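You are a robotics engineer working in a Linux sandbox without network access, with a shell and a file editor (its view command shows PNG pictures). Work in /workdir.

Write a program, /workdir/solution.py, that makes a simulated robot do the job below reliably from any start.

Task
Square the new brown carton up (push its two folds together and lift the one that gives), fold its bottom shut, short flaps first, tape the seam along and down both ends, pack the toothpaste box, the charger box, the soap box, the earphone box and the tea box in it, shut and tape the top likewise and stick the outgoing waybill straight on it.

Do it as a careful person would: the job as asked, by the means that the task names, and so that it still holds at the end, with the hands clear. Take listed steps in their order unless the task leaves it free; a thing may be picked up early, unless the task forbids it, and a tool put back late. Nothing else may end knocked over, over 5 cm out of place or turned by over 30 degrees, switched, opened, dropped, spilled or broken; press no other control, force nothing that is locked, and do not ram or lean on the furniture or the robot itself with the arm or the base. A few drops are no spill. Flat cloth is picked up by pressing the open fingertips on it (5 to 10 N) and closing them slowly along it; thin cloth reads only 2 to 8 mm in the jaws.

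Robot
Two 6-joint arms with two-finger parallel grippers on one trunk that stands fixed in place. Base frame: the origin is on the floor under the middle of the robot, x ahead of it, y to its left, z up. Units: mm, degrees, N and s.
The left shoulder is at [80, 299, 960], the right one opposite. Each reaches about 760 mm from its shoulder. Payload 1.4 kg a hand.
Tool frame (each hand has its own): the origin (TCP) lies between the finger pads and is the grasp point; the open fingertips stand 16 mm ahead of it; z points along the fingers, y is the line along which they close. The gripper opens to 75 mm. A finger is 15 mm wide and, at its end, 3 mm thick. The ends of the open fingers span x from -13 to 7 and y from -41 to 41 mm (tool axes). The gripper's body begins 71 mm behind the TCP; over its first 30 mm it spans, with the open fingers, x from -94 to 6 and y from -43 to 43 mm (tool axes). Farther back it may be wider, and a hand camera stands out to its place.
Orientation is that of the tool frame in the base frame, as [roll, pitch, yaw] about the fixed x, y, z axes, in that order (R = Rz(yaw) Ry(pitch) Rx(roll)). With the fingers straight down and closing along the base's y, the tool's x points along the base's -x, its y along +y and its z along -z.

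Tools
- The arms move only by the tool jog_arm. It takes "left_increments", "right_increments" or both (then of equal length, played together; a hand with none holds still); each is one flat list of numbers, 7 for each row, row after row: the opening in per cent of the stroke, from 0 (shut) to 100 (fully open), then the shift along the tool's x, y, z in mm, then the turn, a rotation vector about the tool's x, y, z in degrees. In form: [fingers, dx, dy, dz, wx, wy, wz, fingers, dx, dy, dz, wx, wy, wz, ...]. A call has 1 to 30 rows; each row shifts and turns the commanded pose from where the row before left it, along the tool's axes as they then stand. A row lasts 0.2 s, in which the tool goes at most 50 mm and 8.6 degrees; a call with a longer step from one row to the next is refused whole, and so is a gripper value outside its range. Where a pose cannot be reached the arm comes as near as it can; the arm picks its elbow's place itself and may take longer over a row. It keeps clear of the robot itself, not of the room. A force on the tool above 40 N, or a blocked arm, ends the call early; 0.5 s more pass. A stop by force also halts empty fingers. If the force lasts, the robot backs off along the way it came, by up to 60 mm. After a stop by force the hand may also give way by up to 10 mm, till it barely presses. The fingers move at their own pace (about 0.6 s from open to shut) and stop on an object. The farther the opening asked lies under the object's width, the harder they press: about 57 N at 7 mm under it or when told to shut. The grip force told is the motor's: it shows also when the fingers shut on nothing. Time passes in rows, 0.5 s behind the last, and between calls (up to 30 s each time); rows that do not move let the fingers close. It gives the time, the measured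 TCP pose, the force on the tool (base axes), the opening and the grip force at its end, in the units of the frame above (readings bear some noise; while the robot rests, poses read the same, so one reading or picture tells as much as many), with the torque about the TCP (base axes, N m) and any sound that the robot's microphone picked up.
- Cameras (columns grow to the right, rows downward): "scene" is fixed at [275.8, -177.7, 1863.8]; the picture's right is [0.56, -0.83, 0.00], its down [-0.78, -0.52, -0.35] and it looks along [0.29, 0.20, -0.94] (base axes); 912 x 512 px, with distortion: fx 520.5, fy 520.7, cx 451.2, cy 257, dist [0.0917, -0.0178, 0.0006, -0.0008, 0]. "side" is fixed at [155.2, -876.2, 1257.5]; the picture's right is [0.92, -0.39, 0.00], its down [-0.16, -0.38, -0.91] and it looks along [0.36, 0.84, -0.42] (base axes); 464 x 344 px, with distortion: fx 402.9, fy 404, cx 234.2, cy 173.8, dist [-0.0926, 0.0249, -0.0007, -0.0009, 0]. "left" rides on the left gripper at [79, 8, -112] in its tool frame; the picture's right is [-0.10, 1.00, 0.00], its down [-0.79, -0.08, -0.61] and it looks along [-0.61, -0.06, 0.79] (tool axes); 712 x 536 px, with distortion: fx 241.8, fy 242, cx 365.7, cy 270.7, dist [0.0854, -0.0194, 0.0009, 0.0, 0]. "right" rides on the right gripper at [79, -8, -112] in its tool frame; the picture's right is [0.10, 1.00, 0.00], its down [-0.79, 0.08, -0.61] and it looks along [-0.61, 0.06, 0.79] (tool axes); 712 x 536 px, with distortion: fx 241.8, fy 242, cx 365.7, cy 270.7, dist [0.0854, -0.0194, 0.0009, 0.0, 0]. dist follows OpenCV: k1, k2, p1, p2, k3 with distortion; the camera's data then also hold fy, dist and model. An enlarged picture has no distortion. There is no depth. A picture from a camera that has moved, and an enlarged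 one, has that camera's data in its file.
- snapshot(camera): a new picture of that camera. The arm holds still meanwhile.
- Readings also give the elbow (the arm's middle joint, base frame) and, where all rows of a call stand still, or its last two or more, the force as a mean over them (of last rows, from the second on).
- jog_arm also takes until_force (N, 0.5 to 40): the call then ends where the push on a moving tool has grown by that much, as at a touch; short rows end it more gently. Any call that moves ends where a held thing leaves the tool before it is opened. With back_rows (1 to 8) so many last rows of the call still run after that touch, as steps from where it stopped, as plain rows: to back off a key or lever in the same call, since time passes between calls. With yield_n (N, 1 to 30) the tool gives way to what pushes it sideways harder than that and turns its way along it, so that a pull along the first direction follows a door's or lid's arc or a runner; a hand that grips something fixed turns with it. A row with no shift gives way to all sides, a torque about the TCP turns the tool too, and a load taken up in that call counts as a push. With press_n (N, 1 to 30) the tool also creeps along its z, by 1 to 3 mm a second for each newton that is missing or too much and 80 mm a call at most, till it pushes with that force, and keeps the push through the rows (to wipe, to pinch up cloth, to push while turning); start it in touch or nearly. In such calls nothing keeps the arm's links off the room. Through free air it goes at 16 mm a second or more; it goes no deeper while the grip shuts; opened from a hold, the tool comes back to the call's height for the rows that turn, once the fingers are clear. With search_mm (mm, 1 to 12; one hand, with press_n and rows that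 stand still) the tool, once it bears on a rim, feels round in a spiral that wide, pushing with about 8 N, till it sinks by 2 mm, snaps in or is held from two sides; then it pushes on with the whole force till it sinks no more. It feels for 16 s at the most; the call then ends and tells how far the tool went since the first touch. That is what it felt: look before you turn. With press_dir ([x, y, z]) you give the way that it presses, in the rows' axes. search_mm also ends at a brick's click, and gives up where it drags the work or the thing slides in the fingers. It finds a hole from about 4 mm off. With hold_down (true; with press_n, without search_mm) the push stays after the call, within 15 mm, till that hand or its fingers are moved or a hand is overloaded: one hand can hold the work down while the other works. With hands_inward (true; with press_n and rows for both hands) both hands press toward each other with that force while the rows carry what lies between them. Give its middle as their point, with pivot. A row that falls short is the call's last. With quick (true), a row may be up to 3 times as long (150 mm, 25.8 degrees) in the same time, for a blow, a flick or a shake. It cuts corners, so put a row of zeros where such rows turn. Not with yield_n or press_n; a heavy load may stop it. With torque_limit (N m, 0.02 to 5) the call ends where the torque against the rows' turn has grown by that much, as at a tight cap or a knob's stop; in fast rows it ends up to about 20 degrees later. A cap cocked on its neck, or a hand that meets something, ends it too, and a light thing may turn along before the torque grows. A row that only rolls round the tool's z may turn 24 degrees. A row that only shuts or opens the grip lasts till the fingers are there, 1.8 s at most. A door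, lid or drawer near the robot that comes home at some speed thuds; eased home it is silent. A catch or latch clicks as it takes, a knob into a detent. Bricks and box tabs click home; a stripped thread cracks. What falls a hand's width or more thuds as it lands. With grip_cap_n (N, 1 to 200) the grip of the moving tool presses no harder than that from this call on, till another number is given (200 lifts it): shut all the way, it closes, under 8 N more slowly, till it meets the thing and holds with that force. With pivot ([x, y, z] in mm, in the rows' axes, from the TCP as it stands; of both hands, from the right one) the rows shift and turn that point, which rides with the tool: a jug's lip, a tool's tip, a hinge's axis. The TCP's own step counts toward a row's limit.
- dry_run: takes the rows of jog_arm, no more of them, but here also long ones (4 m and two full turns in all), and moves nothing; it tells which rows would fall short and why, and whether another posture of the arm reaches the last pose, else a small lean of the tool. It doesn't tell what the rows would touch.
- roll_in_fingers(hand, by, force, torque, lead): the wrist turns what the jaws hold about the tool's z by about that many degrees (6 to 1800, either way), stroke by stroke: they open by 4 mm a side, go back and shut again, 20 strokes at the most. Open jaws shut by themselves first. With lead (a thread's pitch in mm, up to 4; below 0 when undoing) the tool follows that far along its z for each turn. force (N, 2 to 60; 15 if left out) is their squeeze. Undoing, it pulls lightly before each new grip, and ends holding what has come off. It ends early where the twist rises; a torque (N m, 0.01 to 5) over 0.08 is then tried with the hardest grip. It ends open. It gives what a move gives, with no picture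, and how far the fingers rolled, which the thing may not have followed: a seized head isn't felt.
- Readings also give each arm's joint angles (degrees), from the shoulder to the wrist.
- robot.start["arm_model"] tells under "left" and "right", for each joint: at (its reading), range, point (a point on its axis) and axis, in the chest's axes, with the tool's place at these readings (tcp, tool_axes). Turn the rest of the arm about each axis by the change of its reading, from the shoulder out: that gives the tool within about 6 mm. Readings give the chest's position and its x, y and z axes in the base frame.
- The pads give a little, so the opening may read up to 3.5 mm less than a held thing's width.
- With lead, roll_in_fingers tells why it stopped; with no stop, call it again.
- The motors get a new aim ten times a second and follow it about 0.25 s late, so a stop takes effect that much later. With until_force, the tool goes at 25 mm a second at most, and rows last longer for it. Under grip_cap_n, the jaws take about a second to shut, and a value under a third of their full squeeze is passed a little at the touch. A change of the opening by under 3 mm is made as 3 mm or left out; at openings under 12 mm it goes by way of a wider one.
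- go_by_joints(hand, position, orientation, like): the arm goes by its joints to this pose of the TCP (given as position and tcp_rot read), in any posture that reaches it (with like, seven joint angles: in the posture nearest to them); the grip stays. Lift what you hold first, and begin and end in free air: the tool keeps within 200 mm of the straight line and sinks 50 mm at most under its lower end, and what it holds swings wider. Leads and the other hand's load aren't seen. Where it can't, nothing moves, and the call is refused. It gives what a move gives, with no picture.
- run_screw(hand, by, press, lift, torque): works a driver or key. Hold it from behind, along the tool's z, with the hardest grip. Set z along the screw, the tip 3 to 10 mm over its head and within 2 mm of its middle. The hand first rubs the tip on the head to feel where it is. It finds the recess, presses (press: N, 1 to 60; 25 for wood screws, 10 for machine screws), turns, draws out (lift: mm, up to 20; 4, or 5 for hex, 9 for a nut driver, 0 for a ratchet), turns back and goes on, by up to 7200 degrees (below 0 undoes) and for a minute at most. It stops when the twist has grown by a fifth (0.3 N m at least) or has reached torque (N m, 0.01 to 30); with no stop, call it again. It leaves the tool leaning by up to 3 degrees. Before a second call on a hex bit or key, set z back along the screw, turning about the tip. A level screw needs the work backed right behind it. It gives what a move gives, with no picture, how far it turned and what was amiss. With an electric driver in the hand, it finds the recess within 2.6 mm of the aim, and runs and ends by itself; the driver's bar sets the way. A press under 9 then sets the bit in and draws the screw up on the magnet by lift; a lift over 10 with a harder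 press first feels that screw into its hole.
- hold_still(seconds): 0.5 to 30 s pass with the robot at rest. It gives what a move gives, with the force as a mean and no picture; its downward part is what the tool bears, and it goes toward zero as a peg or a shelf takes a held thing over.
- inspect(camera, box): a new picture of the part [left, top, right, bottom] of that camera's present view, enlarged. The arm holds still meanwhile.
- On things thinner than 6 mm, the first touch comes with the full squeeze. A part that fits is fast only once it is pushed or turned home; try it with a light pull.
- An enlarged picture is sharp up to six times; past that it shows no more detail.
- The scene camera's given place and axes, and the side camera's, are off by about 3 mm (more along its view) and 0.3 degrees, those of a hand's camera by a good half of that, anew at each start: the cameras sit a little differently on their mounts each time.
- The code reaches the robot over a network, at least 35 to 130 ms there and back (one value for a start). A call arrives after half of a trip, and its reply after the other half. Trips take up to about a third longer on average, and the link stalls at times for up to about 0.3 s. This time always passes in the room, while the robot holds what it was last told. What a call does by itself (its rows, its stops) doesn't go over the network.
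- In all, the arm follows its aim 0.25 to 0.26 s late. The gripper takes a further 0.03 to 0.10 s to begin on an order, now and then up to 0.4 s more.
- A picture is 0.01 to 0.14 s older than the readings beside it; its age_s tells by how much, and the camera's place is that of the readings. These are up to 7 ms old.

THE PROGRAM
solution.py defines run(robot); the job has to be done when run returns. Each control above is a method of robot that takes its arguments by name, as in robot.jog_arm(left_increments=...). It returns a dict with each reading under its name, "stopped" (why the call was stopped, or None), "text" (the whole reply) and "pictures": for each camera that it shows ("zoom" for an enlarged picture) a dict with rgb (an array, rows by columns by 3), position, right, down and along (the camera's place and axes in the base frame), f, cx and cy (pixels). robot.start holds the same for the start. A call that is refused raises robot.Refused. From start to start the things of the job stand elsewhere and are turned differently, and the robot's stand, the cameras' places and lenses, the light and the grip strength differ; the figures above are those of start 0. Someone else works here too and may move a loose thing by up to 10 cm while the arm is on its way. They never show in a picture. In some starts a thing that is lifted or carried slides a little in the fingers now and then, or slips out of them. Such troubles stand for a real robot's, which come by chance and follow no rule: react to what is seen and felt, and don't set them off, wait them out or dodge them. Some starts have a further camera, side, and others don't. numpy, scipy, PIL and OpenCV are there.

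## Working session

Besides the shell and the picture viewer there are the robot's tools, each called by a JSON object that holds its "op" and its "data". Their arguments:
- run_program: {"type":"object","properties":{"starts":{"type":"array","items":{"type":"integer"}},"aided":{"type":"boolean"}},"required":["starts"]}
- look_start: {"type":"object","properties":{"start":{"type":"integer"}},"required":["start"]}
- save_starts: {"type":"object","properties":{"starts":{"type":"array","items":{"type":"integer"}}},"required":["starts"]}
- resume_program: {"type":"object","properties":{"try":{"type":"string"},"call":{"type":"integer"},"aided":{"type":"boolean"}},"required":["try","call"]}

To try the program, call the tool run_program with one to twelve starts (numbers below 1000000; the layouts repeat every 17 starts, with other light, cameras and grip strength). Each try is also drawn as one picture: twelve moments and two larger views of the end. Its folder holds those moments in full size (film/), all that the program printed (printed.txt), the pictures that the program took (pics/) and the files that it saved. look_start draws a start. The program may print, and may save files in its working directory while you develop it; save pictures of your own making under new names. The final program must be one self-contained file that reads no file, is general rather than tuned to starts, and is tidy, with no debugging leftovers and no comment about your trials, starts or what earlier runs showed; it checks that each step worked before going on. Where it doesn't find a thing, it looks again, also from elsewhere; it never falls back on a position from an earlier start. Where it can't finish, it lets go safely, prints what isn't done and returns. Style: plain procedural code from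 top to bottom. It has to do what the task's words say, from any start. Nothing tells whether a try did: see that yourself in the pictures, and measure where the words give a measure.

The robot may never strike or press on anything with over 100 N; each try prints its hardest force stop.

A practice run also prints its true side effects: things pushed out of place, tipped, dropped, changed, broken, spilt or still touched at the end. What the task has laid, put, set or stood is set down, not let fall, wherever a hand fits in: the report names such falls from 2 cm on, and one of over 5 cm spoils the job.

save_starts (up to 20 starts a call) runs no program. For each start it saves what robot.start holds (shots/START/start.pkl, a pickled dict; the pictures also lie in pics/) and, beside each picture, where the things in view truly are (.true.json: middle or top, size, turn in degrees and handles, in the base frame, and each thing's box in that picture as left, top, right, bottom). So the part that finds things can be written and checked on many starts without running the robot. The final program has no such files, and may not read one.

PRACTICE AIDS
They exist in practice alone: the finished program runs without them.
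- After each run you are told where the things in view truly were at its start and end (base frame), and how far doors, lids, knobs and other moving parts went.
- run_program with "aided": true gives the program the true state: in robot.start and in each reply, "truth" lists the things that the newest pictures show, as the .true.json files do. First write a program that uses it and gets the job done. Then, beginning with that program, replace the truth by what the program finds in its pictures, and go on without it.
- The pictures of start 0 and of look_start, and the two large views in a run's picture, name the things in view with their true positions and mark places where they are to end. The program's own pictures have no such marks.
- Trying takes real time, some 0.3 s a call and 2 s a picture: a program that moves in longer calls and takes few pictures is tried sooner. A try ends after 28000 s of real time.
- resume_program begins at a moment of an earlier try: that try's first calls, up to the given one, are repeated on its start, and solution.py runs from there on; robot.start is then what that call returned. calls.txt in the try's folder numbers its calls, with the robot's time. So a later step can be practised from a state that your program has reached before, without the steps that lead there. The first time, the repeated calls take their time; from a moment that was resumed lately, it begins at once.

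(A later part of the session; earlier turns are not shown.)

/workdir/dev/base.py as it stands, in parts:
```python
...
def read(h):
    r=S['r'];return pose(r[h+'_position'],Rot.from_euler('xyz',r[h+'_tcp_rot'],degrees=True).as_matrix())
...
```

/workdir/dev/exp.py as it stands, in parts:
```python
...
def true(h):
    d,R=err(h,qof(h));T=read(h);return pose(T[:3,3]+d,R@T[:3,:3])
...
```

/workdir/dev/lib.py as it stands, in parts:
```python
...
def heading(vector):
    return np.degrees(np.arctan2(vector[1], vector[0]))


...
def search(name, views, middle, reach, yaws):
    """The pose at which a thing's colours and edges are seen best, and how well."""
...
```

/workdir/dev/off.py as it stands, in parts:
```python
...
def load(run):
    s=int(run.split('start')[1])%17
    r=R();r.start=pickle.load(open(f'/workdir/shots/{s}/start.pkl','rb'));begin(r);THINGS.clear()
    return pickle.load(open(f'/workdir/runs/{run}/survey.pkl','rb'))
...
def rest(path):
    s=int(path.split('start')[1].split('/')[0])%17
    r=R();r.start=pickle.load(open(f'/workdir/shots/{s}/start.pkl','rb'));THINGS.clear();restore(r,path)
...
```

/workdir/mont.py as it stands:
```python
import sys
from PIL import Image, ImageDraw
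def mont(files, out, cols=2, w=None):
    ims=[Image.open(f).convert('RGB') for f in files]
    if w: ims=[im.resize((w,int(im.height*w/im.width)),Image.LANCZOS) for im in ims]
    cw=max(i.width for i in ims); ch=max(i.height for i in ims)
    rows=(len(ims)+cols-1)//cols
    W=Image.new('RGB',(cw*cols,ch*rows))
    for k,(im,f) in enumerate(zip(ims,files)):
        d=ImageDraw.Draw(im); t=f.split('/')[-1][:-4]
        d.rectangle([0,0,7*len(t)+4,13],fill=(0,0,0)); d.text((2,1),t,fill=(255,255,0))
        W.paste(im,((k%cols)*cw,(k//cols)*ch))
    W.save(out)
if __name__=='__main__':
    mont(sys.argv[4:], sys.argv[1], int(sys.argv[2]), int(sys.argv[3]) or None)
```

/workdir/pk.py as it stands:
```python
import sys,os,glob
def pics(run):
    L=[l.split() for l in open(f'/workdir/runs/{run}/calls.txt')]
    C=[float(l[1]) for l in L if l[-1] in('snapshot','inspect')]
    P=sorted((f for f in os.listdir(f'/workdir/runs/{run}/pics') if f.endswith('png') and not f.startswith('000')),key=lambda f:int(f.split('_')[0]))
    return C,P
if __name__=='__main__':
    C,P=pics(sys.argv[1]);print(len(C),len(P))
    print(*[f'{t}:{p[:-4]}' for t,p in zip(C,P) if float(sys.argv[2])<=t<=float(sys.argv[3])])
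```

```bash
cd /workdir && cat > st_ch.py <<'E'
import glob,re,numpy as np
for f in sorted(glob.glob('runs/1[2-5]*/log.txt')):
    t=open(f).read()
    m=re.search(r'STEP 12.*?(?=STEP 13|\Z)',t,re.S)
    if not m: continue
    t=m.group(0)
    def off(tag):
        l=[x for x in t.split('\n') if x.startswith(tag+' th')]
        if not l: return None
        az=float(re.search(r'az (-?\d+)',l[-1]).group(1))
        v=np.array(re.findall(r'\[([^\]]*)\]',l[-1])[3].split(),float)
        return [int(round(v[0]*np.cos(np.radians(az))+v[1]*np.sin(np.radians(az)))),int(round(-v[0]*np.sin(np.radians(az))+v[1]*np.cos(np.radians(az)))),int(v[2])]
    c=re.findall(r"\('cha', (\[.*?\]), (-?\d+), (\w+)",t)
    g=re.findall(r'pack a box (.*)',t)
    if c: print(f[5:-8],g[-1],'in',off('in'),'sh',off('shoved'),c[-1])
E
python st_ch.py; cat src/c_carton.py src/c_room.py
```

```text
122_start56 6 (0, 11) in [-1, -3, 0] sh [-7, 1, 8] ('[17, 35, 17]', '6', '4')
123_start61 7 (0, 11) in [-1, -1, 5] sh [3, 1, -8] ('[28, 32, 18]', '3', '5')
123_start62 6 (0, 11) in [2, 0, 2] sh [0, 0, -7] ('[23, 38, 17]', '3', '4')
123_start69 7 (1, 11) in [-1, 1, 3] sh [-3, 0, 2] ('[25, 28, 17]', '5', '4')
123_start70 6 (0, 11) in [-1, 1, 5] sh [-11, 0, 6] ('[18, 33, 17]', '4', '4')
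123_start74 6 (0, 11) in [1, -1, 4] sh [-2, -1, -1] ('[26, 29, 17]', '3', '4')
123_start75 6 (1, 11) in [0, 0, -1] sh [-4, 0, -1] ('[20, 28, 17]', '3', '4')
123_start76 6 (0, 11) in [1, 1, 3] sh [-7, -1, 4] ('[17, 31, 17]', '2', '4')
123_start77 6 (1, 11) in [0, 0, 0] sh [-7, 1, -2] ('[17, 31, 17]', '3', '4')
129_start82 6 (1, 11) in [2, 1, 1] sh [-3, 0, 0] ('[21, 30, 17]', '4', '4')
129_start83 6 (1, 11) in [0, 0, 2] sh [-6, -1, -1] ('[18, 28, 17]', '3', '4')
129_start85 6 (0, 11) in [0, 0, 3] sh [-12, -1, 5] ('[17, 29, 17]', '6', '4')
129_start86 6 (1, 11) in [-1, 2, 6] sh [-6, -1, 0] ('[21, 29, 17]', '3', '4')
129_start87 6 (0, 11) in [1, 0, 2] sh [1, -1, -9] ('[29, 33, 18]', '4', '5')
129_start88 6 (1, 11) in [2, 1, 2] sh [-4, 0, 2] ('[25, 29, 17]', '2', '4')
129_start89 7 (0, 11) in [-1, 1, 4] sh [-9, -1, 3] ('[17, 29, 17]', '5', '4')
131_start100 7 (0, 11) in [-2, 0, 2] sh [-3, 0, -2] ('[23, 28, 17]', '3', '4')
131_start101 6 (0, 11) in [-6, -1, 6] sh [-4, 0, -2] ('[19, 34, 17]', '-14', '4')
131_start102 6 (0, 11) in [-2, 1, 5] sh [-2, -1, -5] ('[21, 36, 17]', '-5', '4')
131_start104 6 (0, 11) in [1, 0, 2] sh [3, 0, -9] ('[27, 28, 18]', '4', '5')
131_start98 6 (0, 11) in [-1, 1, 9] sh [-2, -1, -5] ('[23, 33, 17]', '2', '4')
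131_start99 7 (0, 11) in [-2, 1, 8] sh [-8, 1, 5] ('[18, 30, 17]', '4', '4')
139_start112 6 (0, 11) in [-1, 0, 4] sh [-6, 1, 0] ('[21, 30, 17]', '3', '4')
139_start90 6 (1, 11) in [-2, -1, 3] sh [-8, 1, 7] ('[16, 36, 17]', '3', '4')
139_start91 6 (0, 11) in [-8, 1, 7] sh [-3, 2, -2] ('[25, 38, 18]', '-10', '4')
139_start92 6 (0, 11) in [0, 0, 2] sh [-7, 1, 0] ('[17, 30, 17]', '2', '4')
139_start93 6 (1, 11) in [-2, 0, 5] sh [-3, -1, 5] ('[21, 34, 17]', '3', '4')
139_start96 6 (1, 11) in [1, -1, 4] sh [0, -1, -7] ('[26, 29, 18]', '3', '5')
139_start97 6 (0, 11) in [0, -1, 3] sh [-5, 0, -2] ('[19, 33, 18]', '2', '4')
142_start206 6 (0, 11) in [-5, 0, 6] sh [-13, 1, 8] ('[17, 31, 17]', '3', '4')
142_start209 6 (0, 11) in [3, -3, -3] sh [-4, 0, -1] ('[23, 32, 17]', '3', '4')
148_start211 6 (1, 11) in [1, 0, 6] sh [-4, -1, 7] ('[17, 32, 17]', '4', '4')
148_start212 6 (0, 11) in [1, -2, 4] sh [-9, -1, 3] ('[17, 26, 17]', '2', '4')
148_start234 6 (0, 11) in [-6, 0, 7] sh [-8, -1, 0] ('[18, 38, 17]', '5', '4')
155_start1005 4 (0, 9) in [-11, 1, 7] sh [-23, -1, 19] ('[-1, 26, 17]', '-1', '3')
155_start1012 7 (1, 11) in [0, 1, 1] sh [-4, -1, -2] ('[23, 33, 17]', '4', '4')
155_start1018 6 (1, 11) in [0, 0, 2] sh [3, -2, -11] ('[27, 29, 18]', '3', '5')
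155_start1022 6 (0, 11) in [0, 1, 4] sh [-1, 0, -6] ('[145, -547, 14]', '-21', '0')
155_start1040 6 (0, 11) in [0, 0, 3] sh [-1, 0, 6] ('[26, 30, 17]', '4', '4')
155_start1041 6 (0, 11) in [0, 0, 7] sh [-4, -2, -4] ('[22, 29, 17]', '3', '4')
155_start1070 6 (1, 11) in [1, 0, 2] sh [-4, 0, -1] ('[20, 30, 17]', '4', '4')
155_start1094 6 (0, 11) in [1, 0, 4] sh [-5, 0, -1] ('[23, 28, 17]', '4', '4')
155_start1095 7 (0, 11) in [0, -1, 3] sh [-8, 0, 2] ('[17, 29, 18]', '3', '4')
155_start1105 6 (0, 11) in [-2, -1, 5] sh [-8, 0, 2] ('[19, 30, 17]', '5', '4')
155_start1117 6 (0, 11) in [1, 0, 3] sh [-6, 1, 0] ('[18, 30, 17]', '4', '4')


# ---------------------------------------------------------------- the carton's model
# Its frame lies in its middle: x along the long walls, z towards the end that is being worked on.
# Walls and flaps are numbered short +x, short -x, long +y, long -y; flaps 4 to 7 are at the other end.

TABLE = 750.0
LENGTH, WIDTH, BOARD, FLAP = 220.0, 150.0, 3.5, 75.5
HALF_HEIGHT = (47.0, 47.0, 50.5, 50.5)
HALF_SPAN = (WIDTH / 2, WIDTH / 2, LENGTH / 2, LENGTH / 2)
LID = 54.0


def carton(T, corner=90.0, flaps=np.zeros(8)):
    return dict(pose=T, corner=corner, flaps=np.array(flaps, float))


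def with_folds(box, flaps, fold):
    folds = box['flaps'].copy()
    folds[list(flaps)] = fold
    return {**box, 'flaps': folds}


def wall_frame(k, corner=90.0):
    """In the middle of a wall's inner face: x along the wall, y outward."""
    half_turn = pose(np.zeros(3), rot(Z, 180 * (k % 2)))
    if k < 2:
        return half_turn @ pose(LENGTH / 2 * X, rot(Z, corner - 180))
    return half_turn @ pose(rot(Z, corner) @ X * WIDTH / 2)


def flap_frame(k, fold, corner=90.0):
    """In the middle of a flap's crease, on its inner face: x along the crease, y outward, z to its edge."""
    end = pose(np.zeros(3), rot(Y, 180 * (k // 4)))
    return wall_frame(k % 4, corner) @ end @ pose(HALF_HEIGHT[k % 4] * Z, rot(X, fold))


def panels(box):
    """The four walls and eight flaps, as blocks."""
    found = []
    for k in range(4):
        T = box['pose'] @ wall_frame(k, box['corner'])
        found.append((xf(T, Y * BOARD / 2), T[:3, :3], np.array([HALF_SPAN[k], BOARD / 2, HALF_HEIGHT[k]])))
    for k in range(8):
        T = box['pose'] @ flap_frame(k, box['flaps'][k], box['corner'])
        found.append((xf(T, [0, BOARD / 2, FLAP / 2]), T[:3, :3], np.array([HALF_SPAN[k % 4] - 2.5, BOARD / 2, FLAP / 2])))
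    return found


CUBE = np.array([[i, j, k] for i in (-1, 1) for j in (-1, 1) for k in (-1, 1)], float)


def corners(blocks):
    return np.array([middle + (CUBE * half) @ turn.T for middle, turn, half in blocks])


def seam_heading(box):
    return heading(box['pose'][:3, 0])


def is_upright(box):
    return box['pose'][2, 2] > 0.9


def footprint(box):
    """The upright block that holds the whole carton."""
    turn = rot(Z, seam_heading(box))
    points = corners(panels(box)).reshape(-1, 3) @ turn
    return turn @ (points.max(0) + points.min(0)) / 2, turn, np.ptp(points, axis=0) / 2


def set_down(box, spot, turn, lift=0.0):
    """The carton turned thus, with its middle over the spot and its lowest point `lift` over the table."""
    lowest = corners(panels({**box, 'pose': pose(np.zeros(3), turn)}))[..., 2].min()
    return {**box, 'pose': pose([spot[0], spot[1], TABLE + lift - lowest], turn)}


def on_face(frame, turn, at, tip):
    """The tool pose with this rotation whose fingertip rests on a panel's outer face, at its point (x, z)."""
    reach = np.abs(frame[:3, 1] @ turn) @ [7.5, 2.5, 0]
    return placed(xf(frame, [at[0], BOARD + reach, at[1]]), turn, tip)


# ---------------------------------------------------------------- the room

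# A thing's parts: where they lie in its frame, their length, width and top, and their colour beside the table's.
# A box also has its ink: light or dark, and how long the two rows of its name are.
SHAPES = {
    'toothpaste box': [dict(at=(0, 0), size=(145, 40, 34), colour=(-0.42, 0.06, -0.1), ink=(1, 70, 62))],
    'charger box': [dict(at=(0, 0), size=(75, 52, 34), colour=(0.14, 0.08, 0.25), ink=(-1, 47, 48))],
    'soap box': [dict(at=(0, 0), size=(80, 52, 30), colour=(0.56, 0.24, -0.25), ink=(-1, 30, 35))],
    'earphone box': [dict(at=(0, 0), size=(72, 50, 28), colour=(0.14, 0.09, -0.95), ink=(1, 29, 50))],
    'tea box': [dict(at=(0, 0), size=(68, 50, 40), colour=(-0.25, -0.28, -0.25), ink=(1, 31, 46))],
    'gun': [dict(at=(0, 0), size=(130, 22, 43), colour=(-0.22, 0.46, -0.4)),
            dict(at=(124.5, 27.4), size=(108, 108, 52), colour=(0.58, -0.5, -0.25), round=True),
            dict(at=(124.5, 27.4), size=(76, 76, 54), colour=(-0.2, 0.45, -0.35), round=True)],
    'feeder': [dict(at=(0, 0), size=(105, 118, 75), colour=(0.1, 0.17, -0.95)),
               dict(at=(-36, 0), size=(94, 60, 75), colour=(0.14, 0.08, 0.2))],
}
GUN_HEAD = dict(at=(160, -18), size=(168, 60, 52))
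BOXES = [name for name in SHAPES if name.endswith('box')]
WEIGHTS = {'gun': (3.3, (115, 10, 23)), **{name: (0.7, (0, 0, 17)) for name in BOXES}}
THINGS = {}
PARKED = {hand: pose([200, 300 * SIDE[hand], 1010], lean()) for hand in HANDS}
ROOM = PLATFORM + [block([-50, 0, 1300], 0, [70, 70, 900]), block([60, 300, 920], 0, [100, 100, 160]),
                   block([60, -300, 920], 0, [100, 100, 160]), block([700, 0, TABLE - 50], 0, [1100, 3000, 100])]
ANYTHING = block([700, 0, TABLE], 0, [1100, 3000, 156])


def bulk(name, T):
    """The blocks that a thing fills when it lies at T."""
    parts = SHAPES[name][:2] + [GUN_HEAD] * (name == 'gun')
    return [(xf(T, [*part['at'], part['size'][2] / 2]), T[:3, :3], np.array(part['size']) / 2) for part in parts]


def on_table(*but):
    return [part for name, T in THINGS.items() if name not in but for part in bulk(name, T)]


def surroundings(*but):
    """Everything that an arm has to keep clear of, but for the things named."""
    blocks = ROOM + STATE['walls'] + on_table(*but)
    return blocks if 'carton' in but else blocks + panels(STATE['carton'])


def apart(blocks, others):
    """How far upright blocks stay from other ones, seen from above; below zero where they overlap."""
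    gaps = [1e3]
    for middle, turn, half in blocks:
        for other_middle, other_turn, other_half in others:
            ways = np.r_[turn.T[:2], other_turn.T[:2]]
            gaps.append((np.abs(ways @ (middle - other_middle)) - np.abs(ways @ turn) @ half - np.abs(ways @ other_turn) @ other_half).max())
    return min(gaps)


def room_for(blocks):
    return apart(blocks, on_table())


def choose(what, options, scores):
    """The best option; after a trouble, any one that is nearly as good."""
    scores = np.asarray(scores, float)
    best = int(np.argmax(scores + 5 * np.random.random(len(scores)) * (scores > 0) * (STATE['retries'] > 0)))
    debug(what, round(scores[best]), options[best] if np.ndim(options[best]) < 2 else best) if 'enter' not in what else 0
    if scores[best] < -2:
        fail(f'no room to {what}')
    return options[best]


def free_hands():
    return [hand for hand in HANDS if not ARM[hand]['load']]


def park(hand, opening=None):
    travel(hand, PARKED[hand], surroundings(), opening)


def back_off(hand):
    """Opens fingers that pinch something, and draws them back and up as far as the arm can."""
    if np.linalg.norm(xf(ARM[hand]['aim'], TIP) - xf(PARKED[hand], TIP)) < 30:
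        return
    if ARM[hand]['held'] is None and finger_gap(hand) > 1:
        fingers(4, **{hand: min(100, finger_gap(hand) / 0.75 + 25)})
    for step in (lambda T: T @ shift(z=-35), lambda T: shift(z=25) @ T):
        T = eased(hand, step(ARM[hand]['aim']))
        if rate(hand, [[T]], ROOM + STATE['walls'], finger_gap(hand), None, other_arm(hand))[0] > 0:
            follow(10, **{hand: T})


def bring(poses, opening):
    """Takes the hands to their poses, first the one whose place is the freer."""
    room = {hand: clearance(hand, solve(hand, T), [], 40, None, other_arm(hand))[0] for hand, T in poses.items()}
    hands = sorted(poses, key=room.get, reverse=True)
    if room[hands[0]] < 15:
        park(other_hand(hands[0]))
    for hand in hands:
        travel(hand, poses[hand], surroundings(), opening[hand] if isinstance(opening, dict) else opening)
    settle(*poses)
```

```bash
cd /workdir && head -24 runs/155_start1022/log.txt | cut -c1-170; python - <<'E'
import sys; sys.path.insert(0,'dev')
from off import *
import json,glob
rest('155_start1022/s1')
for n,T in THINGS.items(): print(n,T[:2,3].round(),round(heading(T[:3,0])))
t=json.load(open(glob.glob('shots/1022/pics/*scene.true.json')[0]))
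for x in (t if isinstance(t,list) else t['things']):
    if 'box' in x['name']: print(x['name'],x.get('centre'),x.get('yaw'))
E
cat dev/off.py; python pk.py 155_start1022 0 95 | tail -30
```

```text
STEP 0 find the things
survey 0.5 0.68 0.51 0.51 0.55 0.52 0.47
  near toothpaste box 0.58 [ 1. -2.] 2
  near charger box 0.42 [ 7. -1.] 2
saved s1 at 114.8
STEP 1 lay the tape gun ready
take the gun 12 40
turn the gun 23 9611
  near gun 0.66 [ 3. -5.] 1
take the gun 12 40
  near gun 0.42 [-5.  4.] -1
  alike 0.78 460.0
  alike 0.85 18.0
  gap 21.8 [-0.3  0.  -0.5]
saved s2 at 159.6
STEP 2 make room for the carton
saved s3 at 159.6
STEP 3 square the carton up
lay the carton 62 [402  50  90]
press on the carton 26 40
press on the carton 29 43
  outline 160 1.0
dragged th 2.0 [489  70 756] az 89 xz 0 Z [-100    2    0] fl [0 0 0 0] [7 3 2] [9 2 6] give 64 82
dragged th 2.0 [451  59 756] az 89 xz 0 Z [-100    1    0] fl [0 0 0 0] [0 1 2] [ 2 -1  6] give 61 79
toothpaste box [374. 366.] -72
soap box [530. 466.] 56
earphone box [656. 475.] -62
tea box [555. 333.] 40
gun [ 462. -223.] 9
feeder [ 409. -383.] 4
charger box [701. 145.] -3
toothpaste box [387.0, 363.0, 767.0] 108.0
charger box [661.0, 464.0, 767.0] -62.0
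soap box [537.0, 459.0, 765.0] -123.0
earphone box [710.0, 148.0, 764.0] 177.0
tea box [566.0, 330.0, 770.0] 38.0
import sys; sys.path.insert(0,'/workdir/dev')
from aid import *
class R:pass
def load(run):
    s=int(run.split('start')[1])%17
    r=R();r.start=pickle.load(open(f'/workdir/shots/{s}/start.pkl','rb'));begin(r);THINGS.clear()
    return pickle.load(open(f'/workdir/runs/{run}/survey.pkl','rb'))
def sheet(ims,cols,w,name='view/m.png'):
    ims=[cv2.resize(np.asarray(i).astype('u1'),(w,int(w*ims[0].shape[0]/ims[0].shape[1])),interpolation=cv2.INTER_AREA) for i in ims];ims+=[ims[0]*0]*(-len(ims)%cols)
    Image.fromarray(np.vstack([np.hstack(ims[i:i+cols]) for i in range(0,len(ims),cols)])).save('/workdir/'+name)
def overlay(v,blocks=(),lines=None):
    im=np.ascontiguousarray(v['rgb']).copy()
    for C in corners(blocks) if len(blocks) else ():
        for a in range(8):
            for b in(1,2,4):
                if not a&b:
                    u=project(v,np.linspace(C[a],C[a+b],6))
                    if (np.abs(u)<3000).all():cv2.polylines(im,[(u*16).astype('i4')],False,(0,255,255),1,cv2.LINE_AA,4)
    if lines is not None:
        for u in project(v,xf(view_pose(v),lines*100)):cv2.circle(im,tuple(u.round().astype(int)),2,(255,0,0),-1)
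    return im
def loadcal(run):
    spot,views,tr=load(run);p,e,a=pickle.load(open('/workdir/view/cal.pkl','rb'))[run];STATE['scene error']=e
    for h in HANDS:ARM[h]['errors']=a[h]
    return p,views,tr
def rest(path):
    s=int(path.split('start')[1].split('/')[0])%17
    r=R();r.start=pickle.load(open(f'/workdir/shots/{s}/start.pkl','rb'));THINGS.clear();restore(r,path)
def thing_blocks(): return [b for n,T in THINGS.items() for b in bulk(n,T)]
def ortho(v,z=TABLE+30,xs=np.arange(800,100,-3),ys=np.arange(650,-650,-3)):
    P=grid(shift(z=z),xs,ys);im=sample(v,v['rgb'],P);w=unhidden(v,P);im[w==0]*=[1,.3,.3];return im
457 457
3.8:003_scene 4.2:004_zoom 9.8:008_left 12.9:011_left 17.2:015_left 27.1:020_left 30.3:024_left 33.7:027_left 37.2:031_left 46.8:037_right 50.6:040_right 53.1:044_right 56.5:047_right 60.9:051_right 65.6:055_right 72.2:059_right 85.7:065_left 89.5:069_left 92.4:072_right
```

```bash
cd /workdir && python pk.py 155_start1022 95 116 | tail -1; ls runs/155_start1022/pics | sed -n 18,24p; python mont.py view/m.png 2 800 runs/155_start1022/pics/003_scene.png $(ls runs/155_start1022/pics/0{65,69}_left.png) $(ls runs/155_start1022/pics/* | sed -n 21p)
```

```text
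104.4:076_left 108.8:080_left
015_left.png
020_left.json
020_left.png
024_left.json
024_left.png
027_left.json
027_left.pngTraceback (most recent call last):
  File "/workdir/mont.py", line 15, in <module>
    mont(sys.argv[4:], sys.argv[1], int(sys.argv[2]), int(sys.argv[3]) or None)
    ~~~~^^^^^^^^^^^^^^^^^^^^^^^^^^^^^^^^^^^^^^^^^^^^^^^^^^^^^^^^^^^^^^^^^^^^^^^
  File "/workdir/mont.py", line 4, in mont
    ims=[Image.open(f).convert('RGB') for f in files]
         ~~~~~~~~~~^^^
    raise UnidentifiedImageError(msg)
PIL.UnidentifiedImageError: cannot identify image file 'runs/155_start1022/pics/024_left.json'
```

View /workdir/view/m.png

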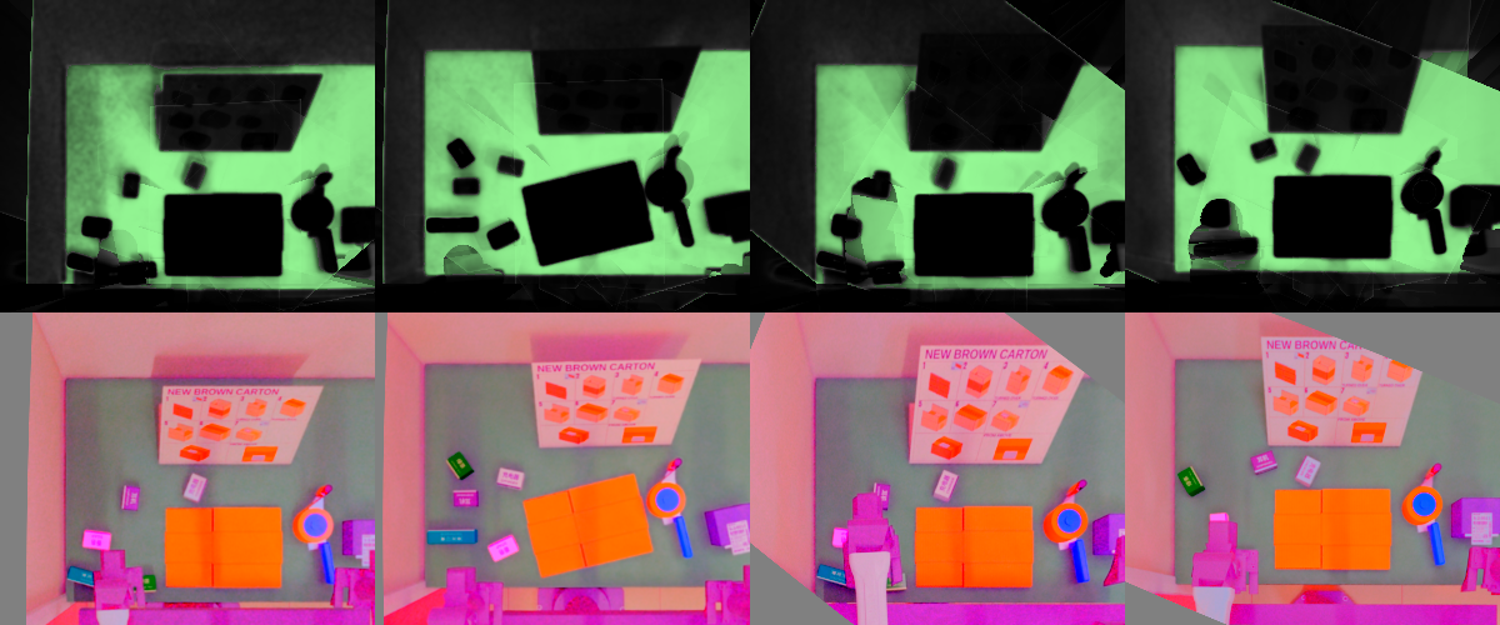

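```bash
cd /workdir && P=runs/155_start1022/pics; python mont.py view/m.png 2 760 $P/003_scene.png $P/065_left.png $P/069_left.png $P/080_left.png
```

```text
(no output)
```

View /workdir/view/m.png

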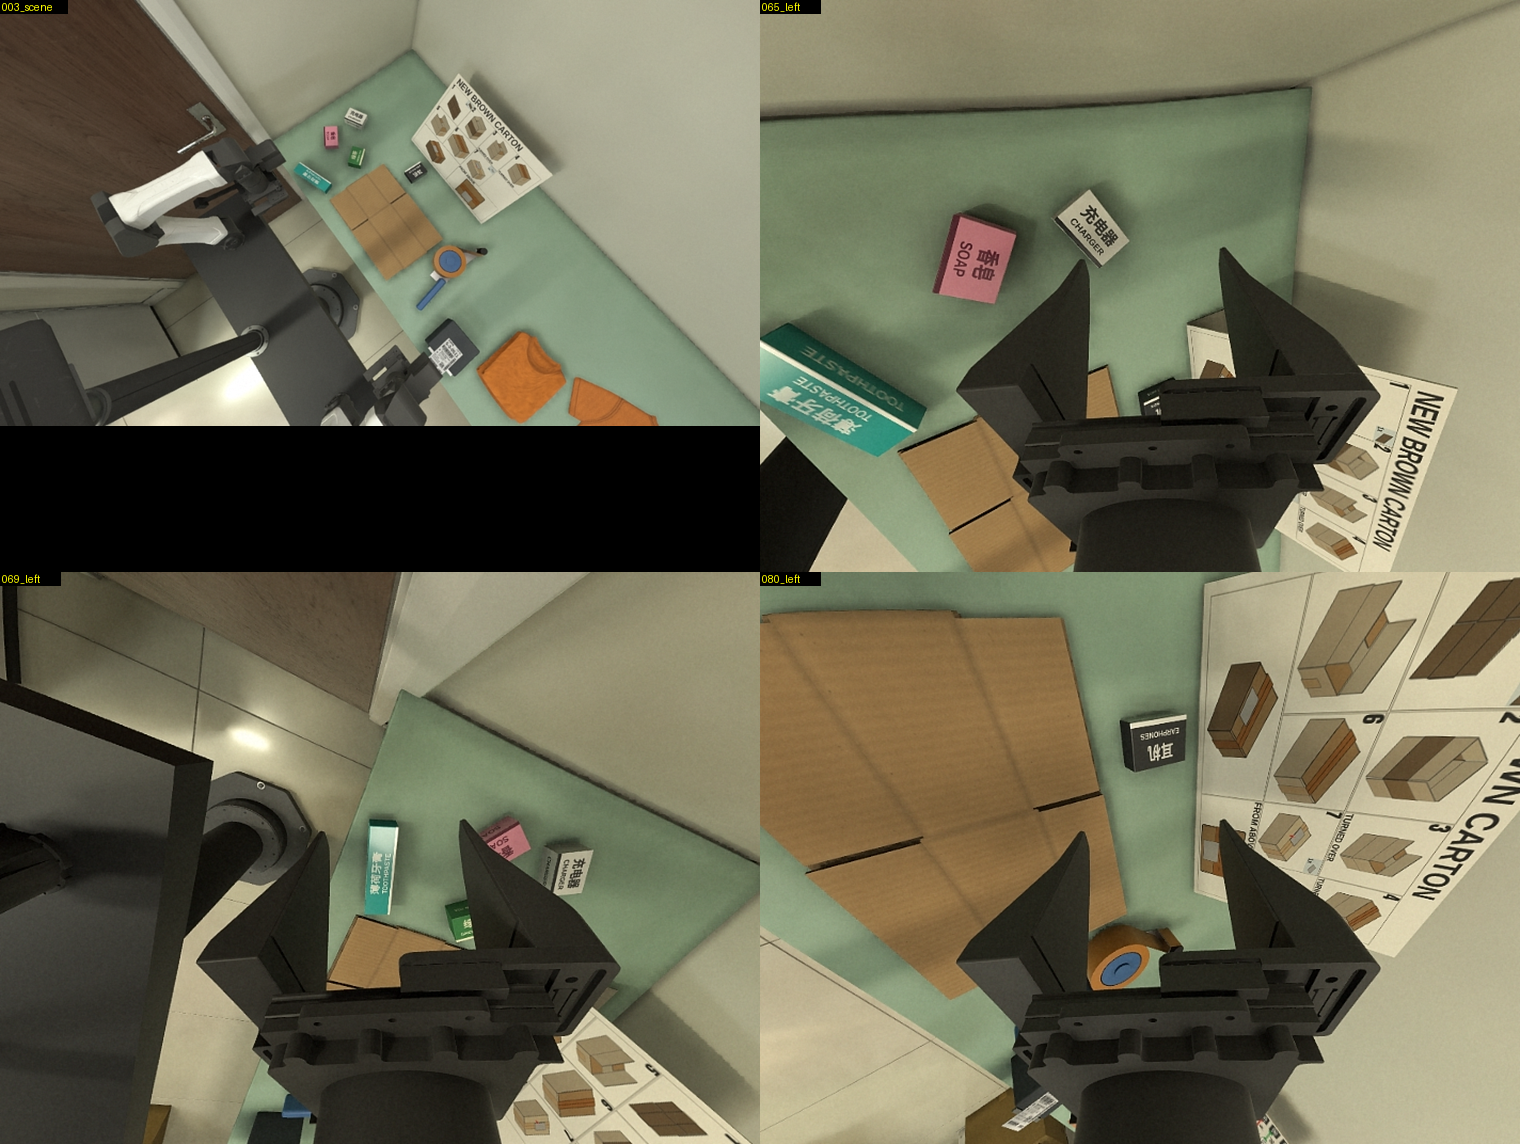

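```bash
cd /workdir && awk '$1>1015 && $1<1075' runs/155_start1041/trace.txt | cut -c1-170 | head -24; python pk.py 155_start1041 1035 1130 | tail -1; grep -c "left the tool" runs/1[0-9][0-9]_*/log.txt | grep -v ":0"; grep -h -B0 "left the tool" runs/1[0-9][0-9]_*/log.txt | grep "^cut" | cut -c1-60
```

```text
1015.2 settle<reach_round<pick l at [278 320 758] off [-1  0  0] give 8 F [0 1 2] gap 74.5
1015.9 settle<reach_round<pick l at [277 320 758] off [-3  0 -1] give 6 F [0 0 1] gap 74.5
1018.9 fingers<pick<pack_box l at [279 320 757] off [-1  0 -1] give 7 F [0 1 2] gap 51.7
1020.7 follow<pick<pack_box l at [279 320 829] off [0 0 0] give 4 F [ 0  0 -5] gap 51.7
1023.4 travel<pack_box<attempt l at [401 221 909] off [0 0 0] give 0 F [0 0 0] gap 0.0 CUT
1024.2 follow<recover<attempt l at [401 221 909] off [0 0 0] give 0 F [-1  0 -1] gap 0.0 | r at [ 199 -304  993] off [-1 -1  0] give 5 F [3 1 2] gap 52.6
1025.5 follow<back_off<recover l at [391 217 941] off [ 0  0 -2] give 8 F [ 0  1 -3] gap 0.0
1026.7 follow<back_off<recover l at [391 217 967] off [ 0 -1 -1] give 7 F [-1  1 -3] gap 0.0
1029.0 travel<park<recover l at [201 300 994] off [-2  0  0] give 3 F [4 0 3] gap 0.0
1029.8 travel<park<recover r at [ 204 -300  993] off [ 1  0 -1] give 3 F [-3 -2 -4] gap 52.6
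1030.6 travel<park<withdraw l at [201 300 994] off [-2  0  0] give 3 F [2 0 0] gap 0.0
1031.3 travel<park<withdraw r at [ 204 -301  993] off [ 1 -1 -1] give 3 F [-3 -1 -2] gap 52.6
1034.4 travel<look_from<find_thing l at [427 284 880] off [ 1  0 -1] give 5 F [-7 -2  0] gap 0.0
1038.5 travel<park<find_thing l at [202 300 994] off [-1  0  0] give 4 F [2 1 2] gap 0.0
1040.3 travel<look_from<look_round r at [ 349 -417  929] off [ 5 -1 -2] give 2 F [-5  2 -2] gap 52.6
1043.4 travel<look_from<look_round r at [ 556 -387  916] off [4 0 1] give 3 F [-9 -2  0] gap 52.6
1047.2 travel<look_from<look_round l at [439 367 934] off [ 3 -1  1] give 4 F [-7 -3 -3] gap 0.0
1050.4 travel<look_from<look_round l at [268 334 932] off [ 0 -1  0] give 5 F [1 2 0] gap 0.0
1055.7 travel<look_from<find_thing l at [351 245 878] off [ 1 -2 -2] give 4 F [-7  1 -1] gap 0.0
1059.0 travel<park<find_thing l at [201 301 996] off [-2  1  2] give 4 F [ 2 -1  3] gap 0.0
1059.8 travel<look_from<look_round r at [ 557 -387  917] off [5 0 2] give 3 F [-4  0  1] gap 52.6
1063.1 travel<look_from<look_round r at [ 324 -401  930] off [1 1 0] give 6 F [4 0 0] gap 52.6
1067.0 travel<look_from<look_round l at [417 368 933] off [1 0 0] give 5 F [-2 -3 -1] gap 0.0
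1070.8 travel<look_from<find_thing l at [315 302 863] off [-1  0 -2] give 3 F [2 1 2] gap 0.0
1035.6:893_left 1038.5:895_scene 1041.5:898_right 1044.6:901_right 1048.4:904_left 1051.6:907_left 1056.9:910_left 1059.0:912_scene 1061.0:915_right 1064.3:918_right 1068.2:921_left 1072.0:924_left 1074.4:927_left 1078.3:930_left 1078.4:931_scene 1082.6:935_left 1085.5:937_scene 1088.8:940_right 1092.6:943_left 1096.6:946_right 1101.6:949_left 1103.7:951_scene 1107.7:954_right 1111.6:957_left 1115.4:960_left 1117.3:962_scene 1119.3:965_right 1123.1:968_left 1126.3:971_right
runs/113_start46/log.txt:2
runs/123_start77/log.txt:2
runs/129_start84/log.txt:2
runs/129_start85/log.txt:2
runs/131_start100/log.txt:2
runs/148_start234/log.txt:2
runs/155_start1005/log.txt:2
runs/155_start1018/log.txt:2
runs/155_start1041/log.txt:2
cut short: 5 stopped in row 6 (left hand): the held thing le
cut short: 3 stopped in row 6 (left hand): the held thing le
cut short: 75 stopped in row 9 (right hand): the held thing 
cut short: 26 stopped in row 5 (left hand): the held thing l
cut short: 6 stopped in row 5 (right hand): the held thing l
cut short: 13 stopped in row 5 (left hand): the held thing l
cut short: 8 stopped in row 6 (left hand): the held thing le
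cut short: 4 stopped in row 6 (left hand): the held thing le
cut short: 325 stopped in row 8 (left hand): the held thing 
```

```bash
cd /workdir && P=runs/155_start1041/pics; python mont.py view/m.png 2 700 $P/893_left.png $P/910_left.png $P/924_left.png $P/930_left.png
```

```text
(no output)
```

View /workdir/view/m.png

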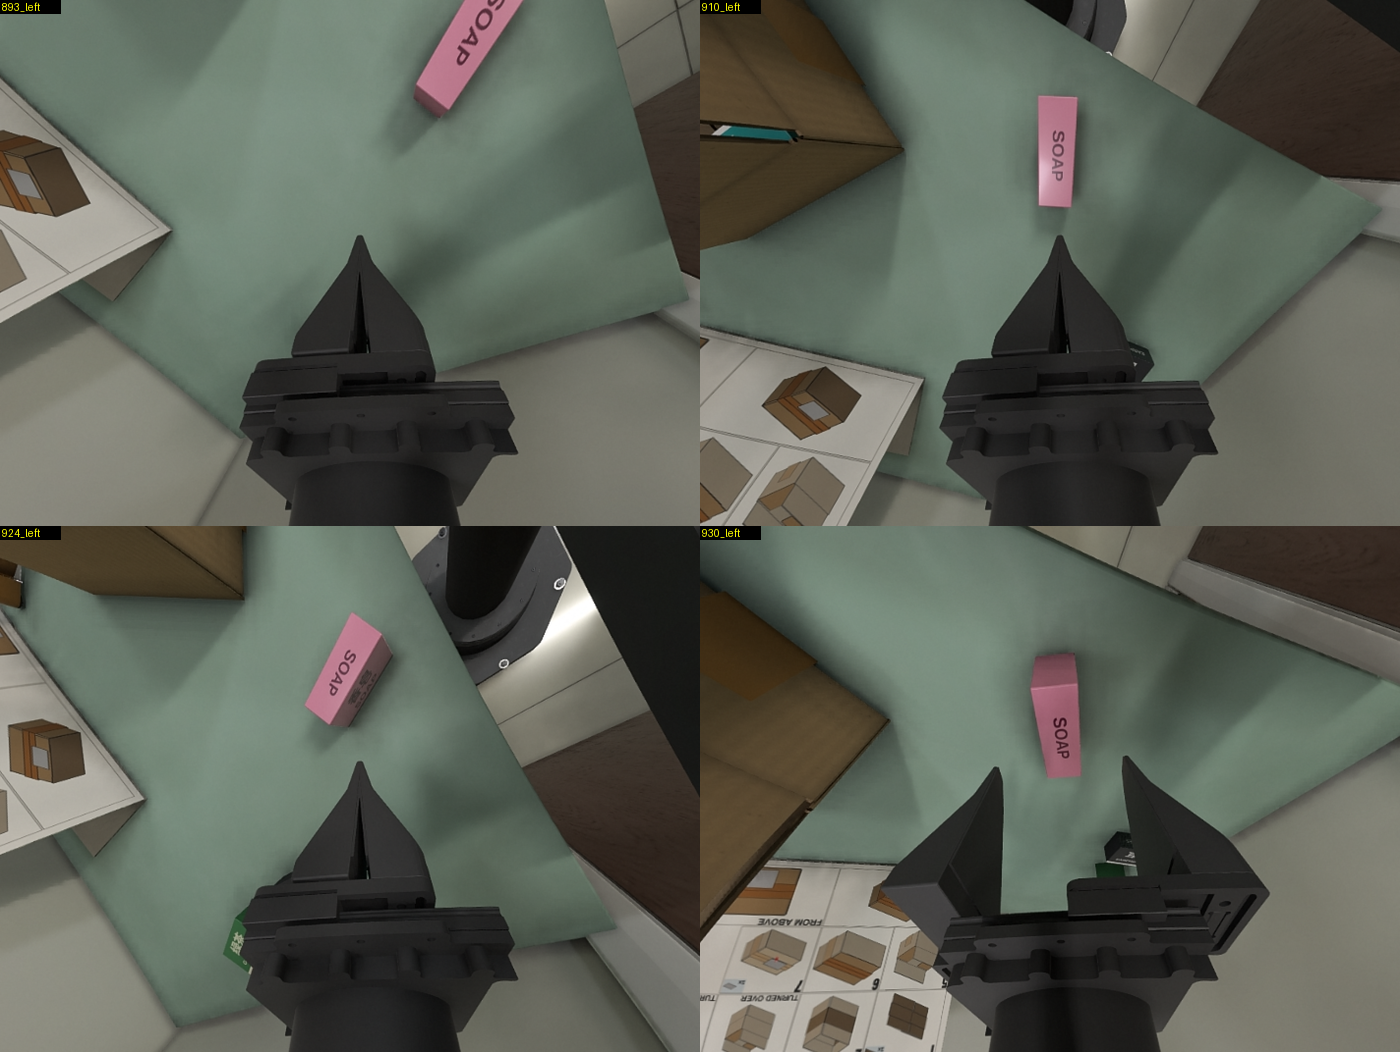

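```bash
cd /workdir && cat e10.py e7.py; sed -n 70,163p src/d_see.py; ls runs/115_*/views.pkl
```

```text
import sys,glob,json,os;sys.path.insert(0,'/workdir/dev')
import lib;from lib import *
from PIL import Image
np.set_printoptions(precision=2,suppress=True,linewidth=170)
def load(f):
    j=json.load(open(f[:-3]+'json'));j['rgb']=np.asarray(Image.open(f).convert('RGB'))
    place=pose(j['position'],np.array([j['right'],j['down'],j['along']]).T)
    lens=np.array([[j['f'],0,j['cx']],[0,j.get('fy',j['f']),j['cy']],[0,0,1]])
    return dict(camera='scene',rgb=j['rgb'],lens=lens,dist=np.array(j.get('dist',np.zeros(5)),float),place=place,arms=[])
STATE.update({'scene error':np.zeros(6)})
def col(v):
    r,g,b=np.log(cv2.GaussianBlur(v['rgb'].astype('f4'),(0,0),0.8)+4).transpose(2,0,1);return np.dstack([r-g,b-g,g])
G=grid(shift(z=TABLE),np.arange(330,620,6),np.arange(-500,500,6))
def old(v):
    seen=sample(v,col(v),G).reshape(-1,3);seen=seen[(seen[:,2]>3.9)&(np.abs(seen[:,:2]-np.array([-.19,-.17])).max(1)<.14)]
    if not len(seen):return np.zeros(3)
    alike=np.abs(seen[::8,None,:2]-seen[:,:2]).max(2)<.025
    return np.median(seen[alike[np.argmax(alike.sum(1))]],0)
def mode(seen):
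    alike=np.abs(seen[::8,None,:2]-seen[:,:2]).max(2)<.025
    return np.median(seen[alike[np.argmax(alike.sum(1))]],0),alike.sum(1).max()/len(seen),len(seen)
def runs():
    done={}
    for d in sorted(glob.glob('/workdir/runs/*_start*'),reverse=True):
        s=int(d.split('start')[1]);P=sorted((f for f in os.listdir(d+'/pics') if f.endswith('png') and not f.startswith('000')),key=lambda f:int(f.split('_')[0])) if os.path.isdir(d+'/pics') else []
        if s in done or len(P)<16 or 'scene' not in P[0] or 'zoom' not in P[1] or not all('left' in p for p in P[2:9]) or not all('right' in p for p in P[9:16]):continue
        done[s]=1;yield s,[d+'/pics/'+p for p in P[:16]]
if __name__=='__main__':
  rows=[]
  for s,P in runs():
    sc=load(P[0]);c=col(sc);seen=sample(sc,c,G).reshape(-1,3);m,share,n=mode(seen[seen[:,2]>3.9])
    bare=np.hypot(*(seen[:,:2]-m[:2]).T)<.06
    row=[s,*m,share,np.abs(m-old(sc)).max()]
    for f in (P[2],P[9]):
        v=load(f);x=sample(v,col(v),G).reshape(-1,3);mm,sh,n=mode(x[bare&(x[:,2]>3.9)]);row+=[*mm,sh,n,np.abs(mm-old(v))[:2].max()]
    rows.append(row)
  rows=np.array(rows);np.save('/tmp/cast.npy',rows)
  print(len(rows));print('min',rows.min(0));print('med',np.median(rows,0));print('max',rows.max(0));print('sd',rows.std(0))
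  for r in rows:
    if max(r[5],r[11],r[17])>.02:print(r)
import sys; sys.path.insert(0,'/workdir/dev')
from off import *
STARTS=[46,47,42,57,43,39,37,45,50,44]
def data(s):
    a,t,st=pickle.load(open(f'/workdir/runs/115_start{s}/state.pkl','rb'));ARM.update(a);THINGS.clear();THINGS.update(t);STATE.update(st)
    return pickle.load(open(f'/workdir/runs/115_start{s}/views.pkl','rb'))
if __name__=='__main__':
    rows=[]
    for s in map(int,sys.argv[1:]):
        D=data(s)
        for n in BOXES:
            d=D[n];row=[]
            for k in('scene','far0','zoom0','far1','zoom1','h85','h48'):
                P=grid(d.get('true',d['survey'])@shift(z=SHAPES[n][0]['size'][2]),np.arange(-90,90,.8),np.arange(-45,45,.8))
                im=sample(d[k],d[k]['rgb'],P).transpose(1,0,2)[::-1] if k in d else np.zeros((113,225,3))
                row.append(im)
            rows.append(np.concatenate(row,1))
    Image.fromarray(np.concatenate(rows).astype('u1')).save('view/m.png')


def table_colour(view, colour):
    """The commonest of the less red colours that are seen on the table, whatever the camera's cast."""
    points = grid(shift(z=TABLE), np.arange(330, 620, 6), np.arange(-500, 500, 6))
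    shown, scene = unhidden(view, points) > 0.005, STATE['whole']['scene']
    if view['camera'] in HANDS:
        shown &= sample(scene, is_table(scene), points) > 0.5
    seen = sample(view, colour, points)[shown]
    seen = seen[seen[:, 2] > np.percentile(seen[:, 2], 90) - 1.2]
    seen = seen[np.abs(seen[:, 0] - np.percentile(seen[:, 0], 35)) < 0.12]
    alike = np.abs(seen[::8, None, :2] - seen[:, :2]).max(2) < 0.025
    return np.median(seen[alike[np.argmax(alike.sum(1))]], 0)


def tint(view):
    """For each pixel, how much redder, bluer and brighter it is than the table, as logarithms."""
    if 'tint' not in view:
        red, green, blue = np.log(cv2.GaussianBlur(view['rgb'].astype('f4'), (0, 0), 0.8) + 4).transpose(2, 0, 1)
        colour = np.dstack([red - green, blue - green, green])
        if view['camera'] not in STATE['table colour']:
            STATE['table colour'][view['camera']] = table_colour(view, colour)
        view['tint'] = (colour - STATE['table colour'][view['camera']]).transpose(2, 0, 1)
    return view['tint']


def is_table(view, within=0.11):
    red, blue, light = tint(view)
    return (np.hypot(red, blue) < within) & (light > -1.1)


def is_brown(view):
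    red, blue, light = tint(view)
    return (red > 0.18) & (blue < -0.08) & (np.abs(red - blue - 0.58) < 0.25) & (light > -1.6)


def disc(radius):
    return cv2.getStructuringElement(cv2.MORPH_ELLIPSE, (2 * radius + 1,) * 2)


def grow(mask, by):
    """Widens a mask by so many pixels, or narrows it."""
    return (cv2.dilate if by > 0 else cv2.erode)(mask.astype('u1'), disc(abs(by))) > 0


def patches(mask, least):
    """The connected parts of a mask that have at least so many pixels, the largest first."""
    _, labels, stats, _ = cv2.connectedComponentsWithStats(mask.astype('u1'), connectivity=4)
    return [labels == k for k in 1 + np.argsort(-stats[1:, 4]) if stats[k, 4] >= least]


def outline(view, inside, thing, most=160):
    """Sight lines along the border of `inside`, where it runs between the thing and the bare table."""
    table = np.any(patches(grow(is_table(view), -1), inside.size / 100) + [np.zeros_like(inside)], 0)
    border = grow(inside, 1) & ~grow(inside, -1) & grow(table, 4) & grow(thing, 3)
    pixels = np.argwhere(border)[:, ::-1]
    return view, sight_lines(view, np.random.default_rng(0).permutation(pixels)[:most])


def ray_gaps(outlines, blocks):
    """By how much each sight line misses the blocks; below zero, how deep it runs through them."""
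    places = [view_pose(view) for view, _ in outlines]
    origins = np.concatenate([np.tile(T[:3, 3], (len(lines), 1)) for T, (_, lines) in zip(places, outlines)])
    rays = np.concatenate([lines @ T[:3, :3].T for T, (_, lines) in zip(places, outlines)])
    middles, turns, halves = map(np.array, zip(*blocks))
    along, one, two = rays @ turns, [1, 2, 0], [2, 0, 1]
    reach = halves[:, None, one] * np.abs(along[..., two]) + halves[:, None, two] * np.abs(along[..., one])
    gaps = np.abs(np.cross((origins - middles[:, None]) @ turns, along)) - reach
    return (gaps / np.sqrt(np.maximum(1 - along ** 2, 1e-6))).max(2).min(0)


def fit(gaps, guess, leeway, scales=(12, 4, 1.5)):
    """The values near the guess that make the gaps small, outliers aside, and the gaps that remain."""
    guess, leeway = np.array(guess, float), np.array(leeway, float)

    def errors(change, scale):
        miss = gaps(guess + change * leeway) / scale
        return np.r_[np.sign(miss) * np.sqrt(np.log1p(miss ** 2)) / 3, change]

    change = np.zeros(len(guess))
    for scale in scales:
        change = least_squares(errors, change, args=(scale,), ftol=1e-3, xtol=1e-3, max_nfev=15).x
    return guess + change * leeway, gaps(guess + change * leeway)


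def viewpoints(hand, target, distances, blocks):
    """Hand poses, and their postures, that show the target from these distances."""
    turns = [lean(towards, tilt, towards - yaw) for towards in range(-180, 180, 30) for tilt in range(0, 61, 15)
             for yaw in range(-90, 91, 30) if tilt or not towards]
    poses = np.array([placed(target - distance * turn @ SIGHT, turn, CAMERA_AT) for turn in turns for distance in distances])
    poses = poses[(margin(posture(hand, poses)) > 10) & (poses[:, 0] @ np.r_[CAMERA_AT, 1] > min(target[0] - 90, 230))]
    if len(poses):
        poses = poses[clearance(hand, posture(hand, poses), blocks, 75, ARM[hand]['held'], other_arm(hand)) > 30]
    return poses, posture(hand, poses)
runs/115_start37/views.pkl
runs/115_start39/views.pkl
runs/115_start42/views.pkl
runs/115_start43/views.pkl
runs/115_start44/views.pkl
runs/115_start45/views.pkl
runs/115_start46/views.pkl
runs/115_start47/views.pkl
runs/115_start50/views.pkl
runs/115_start57/views.pkl
```

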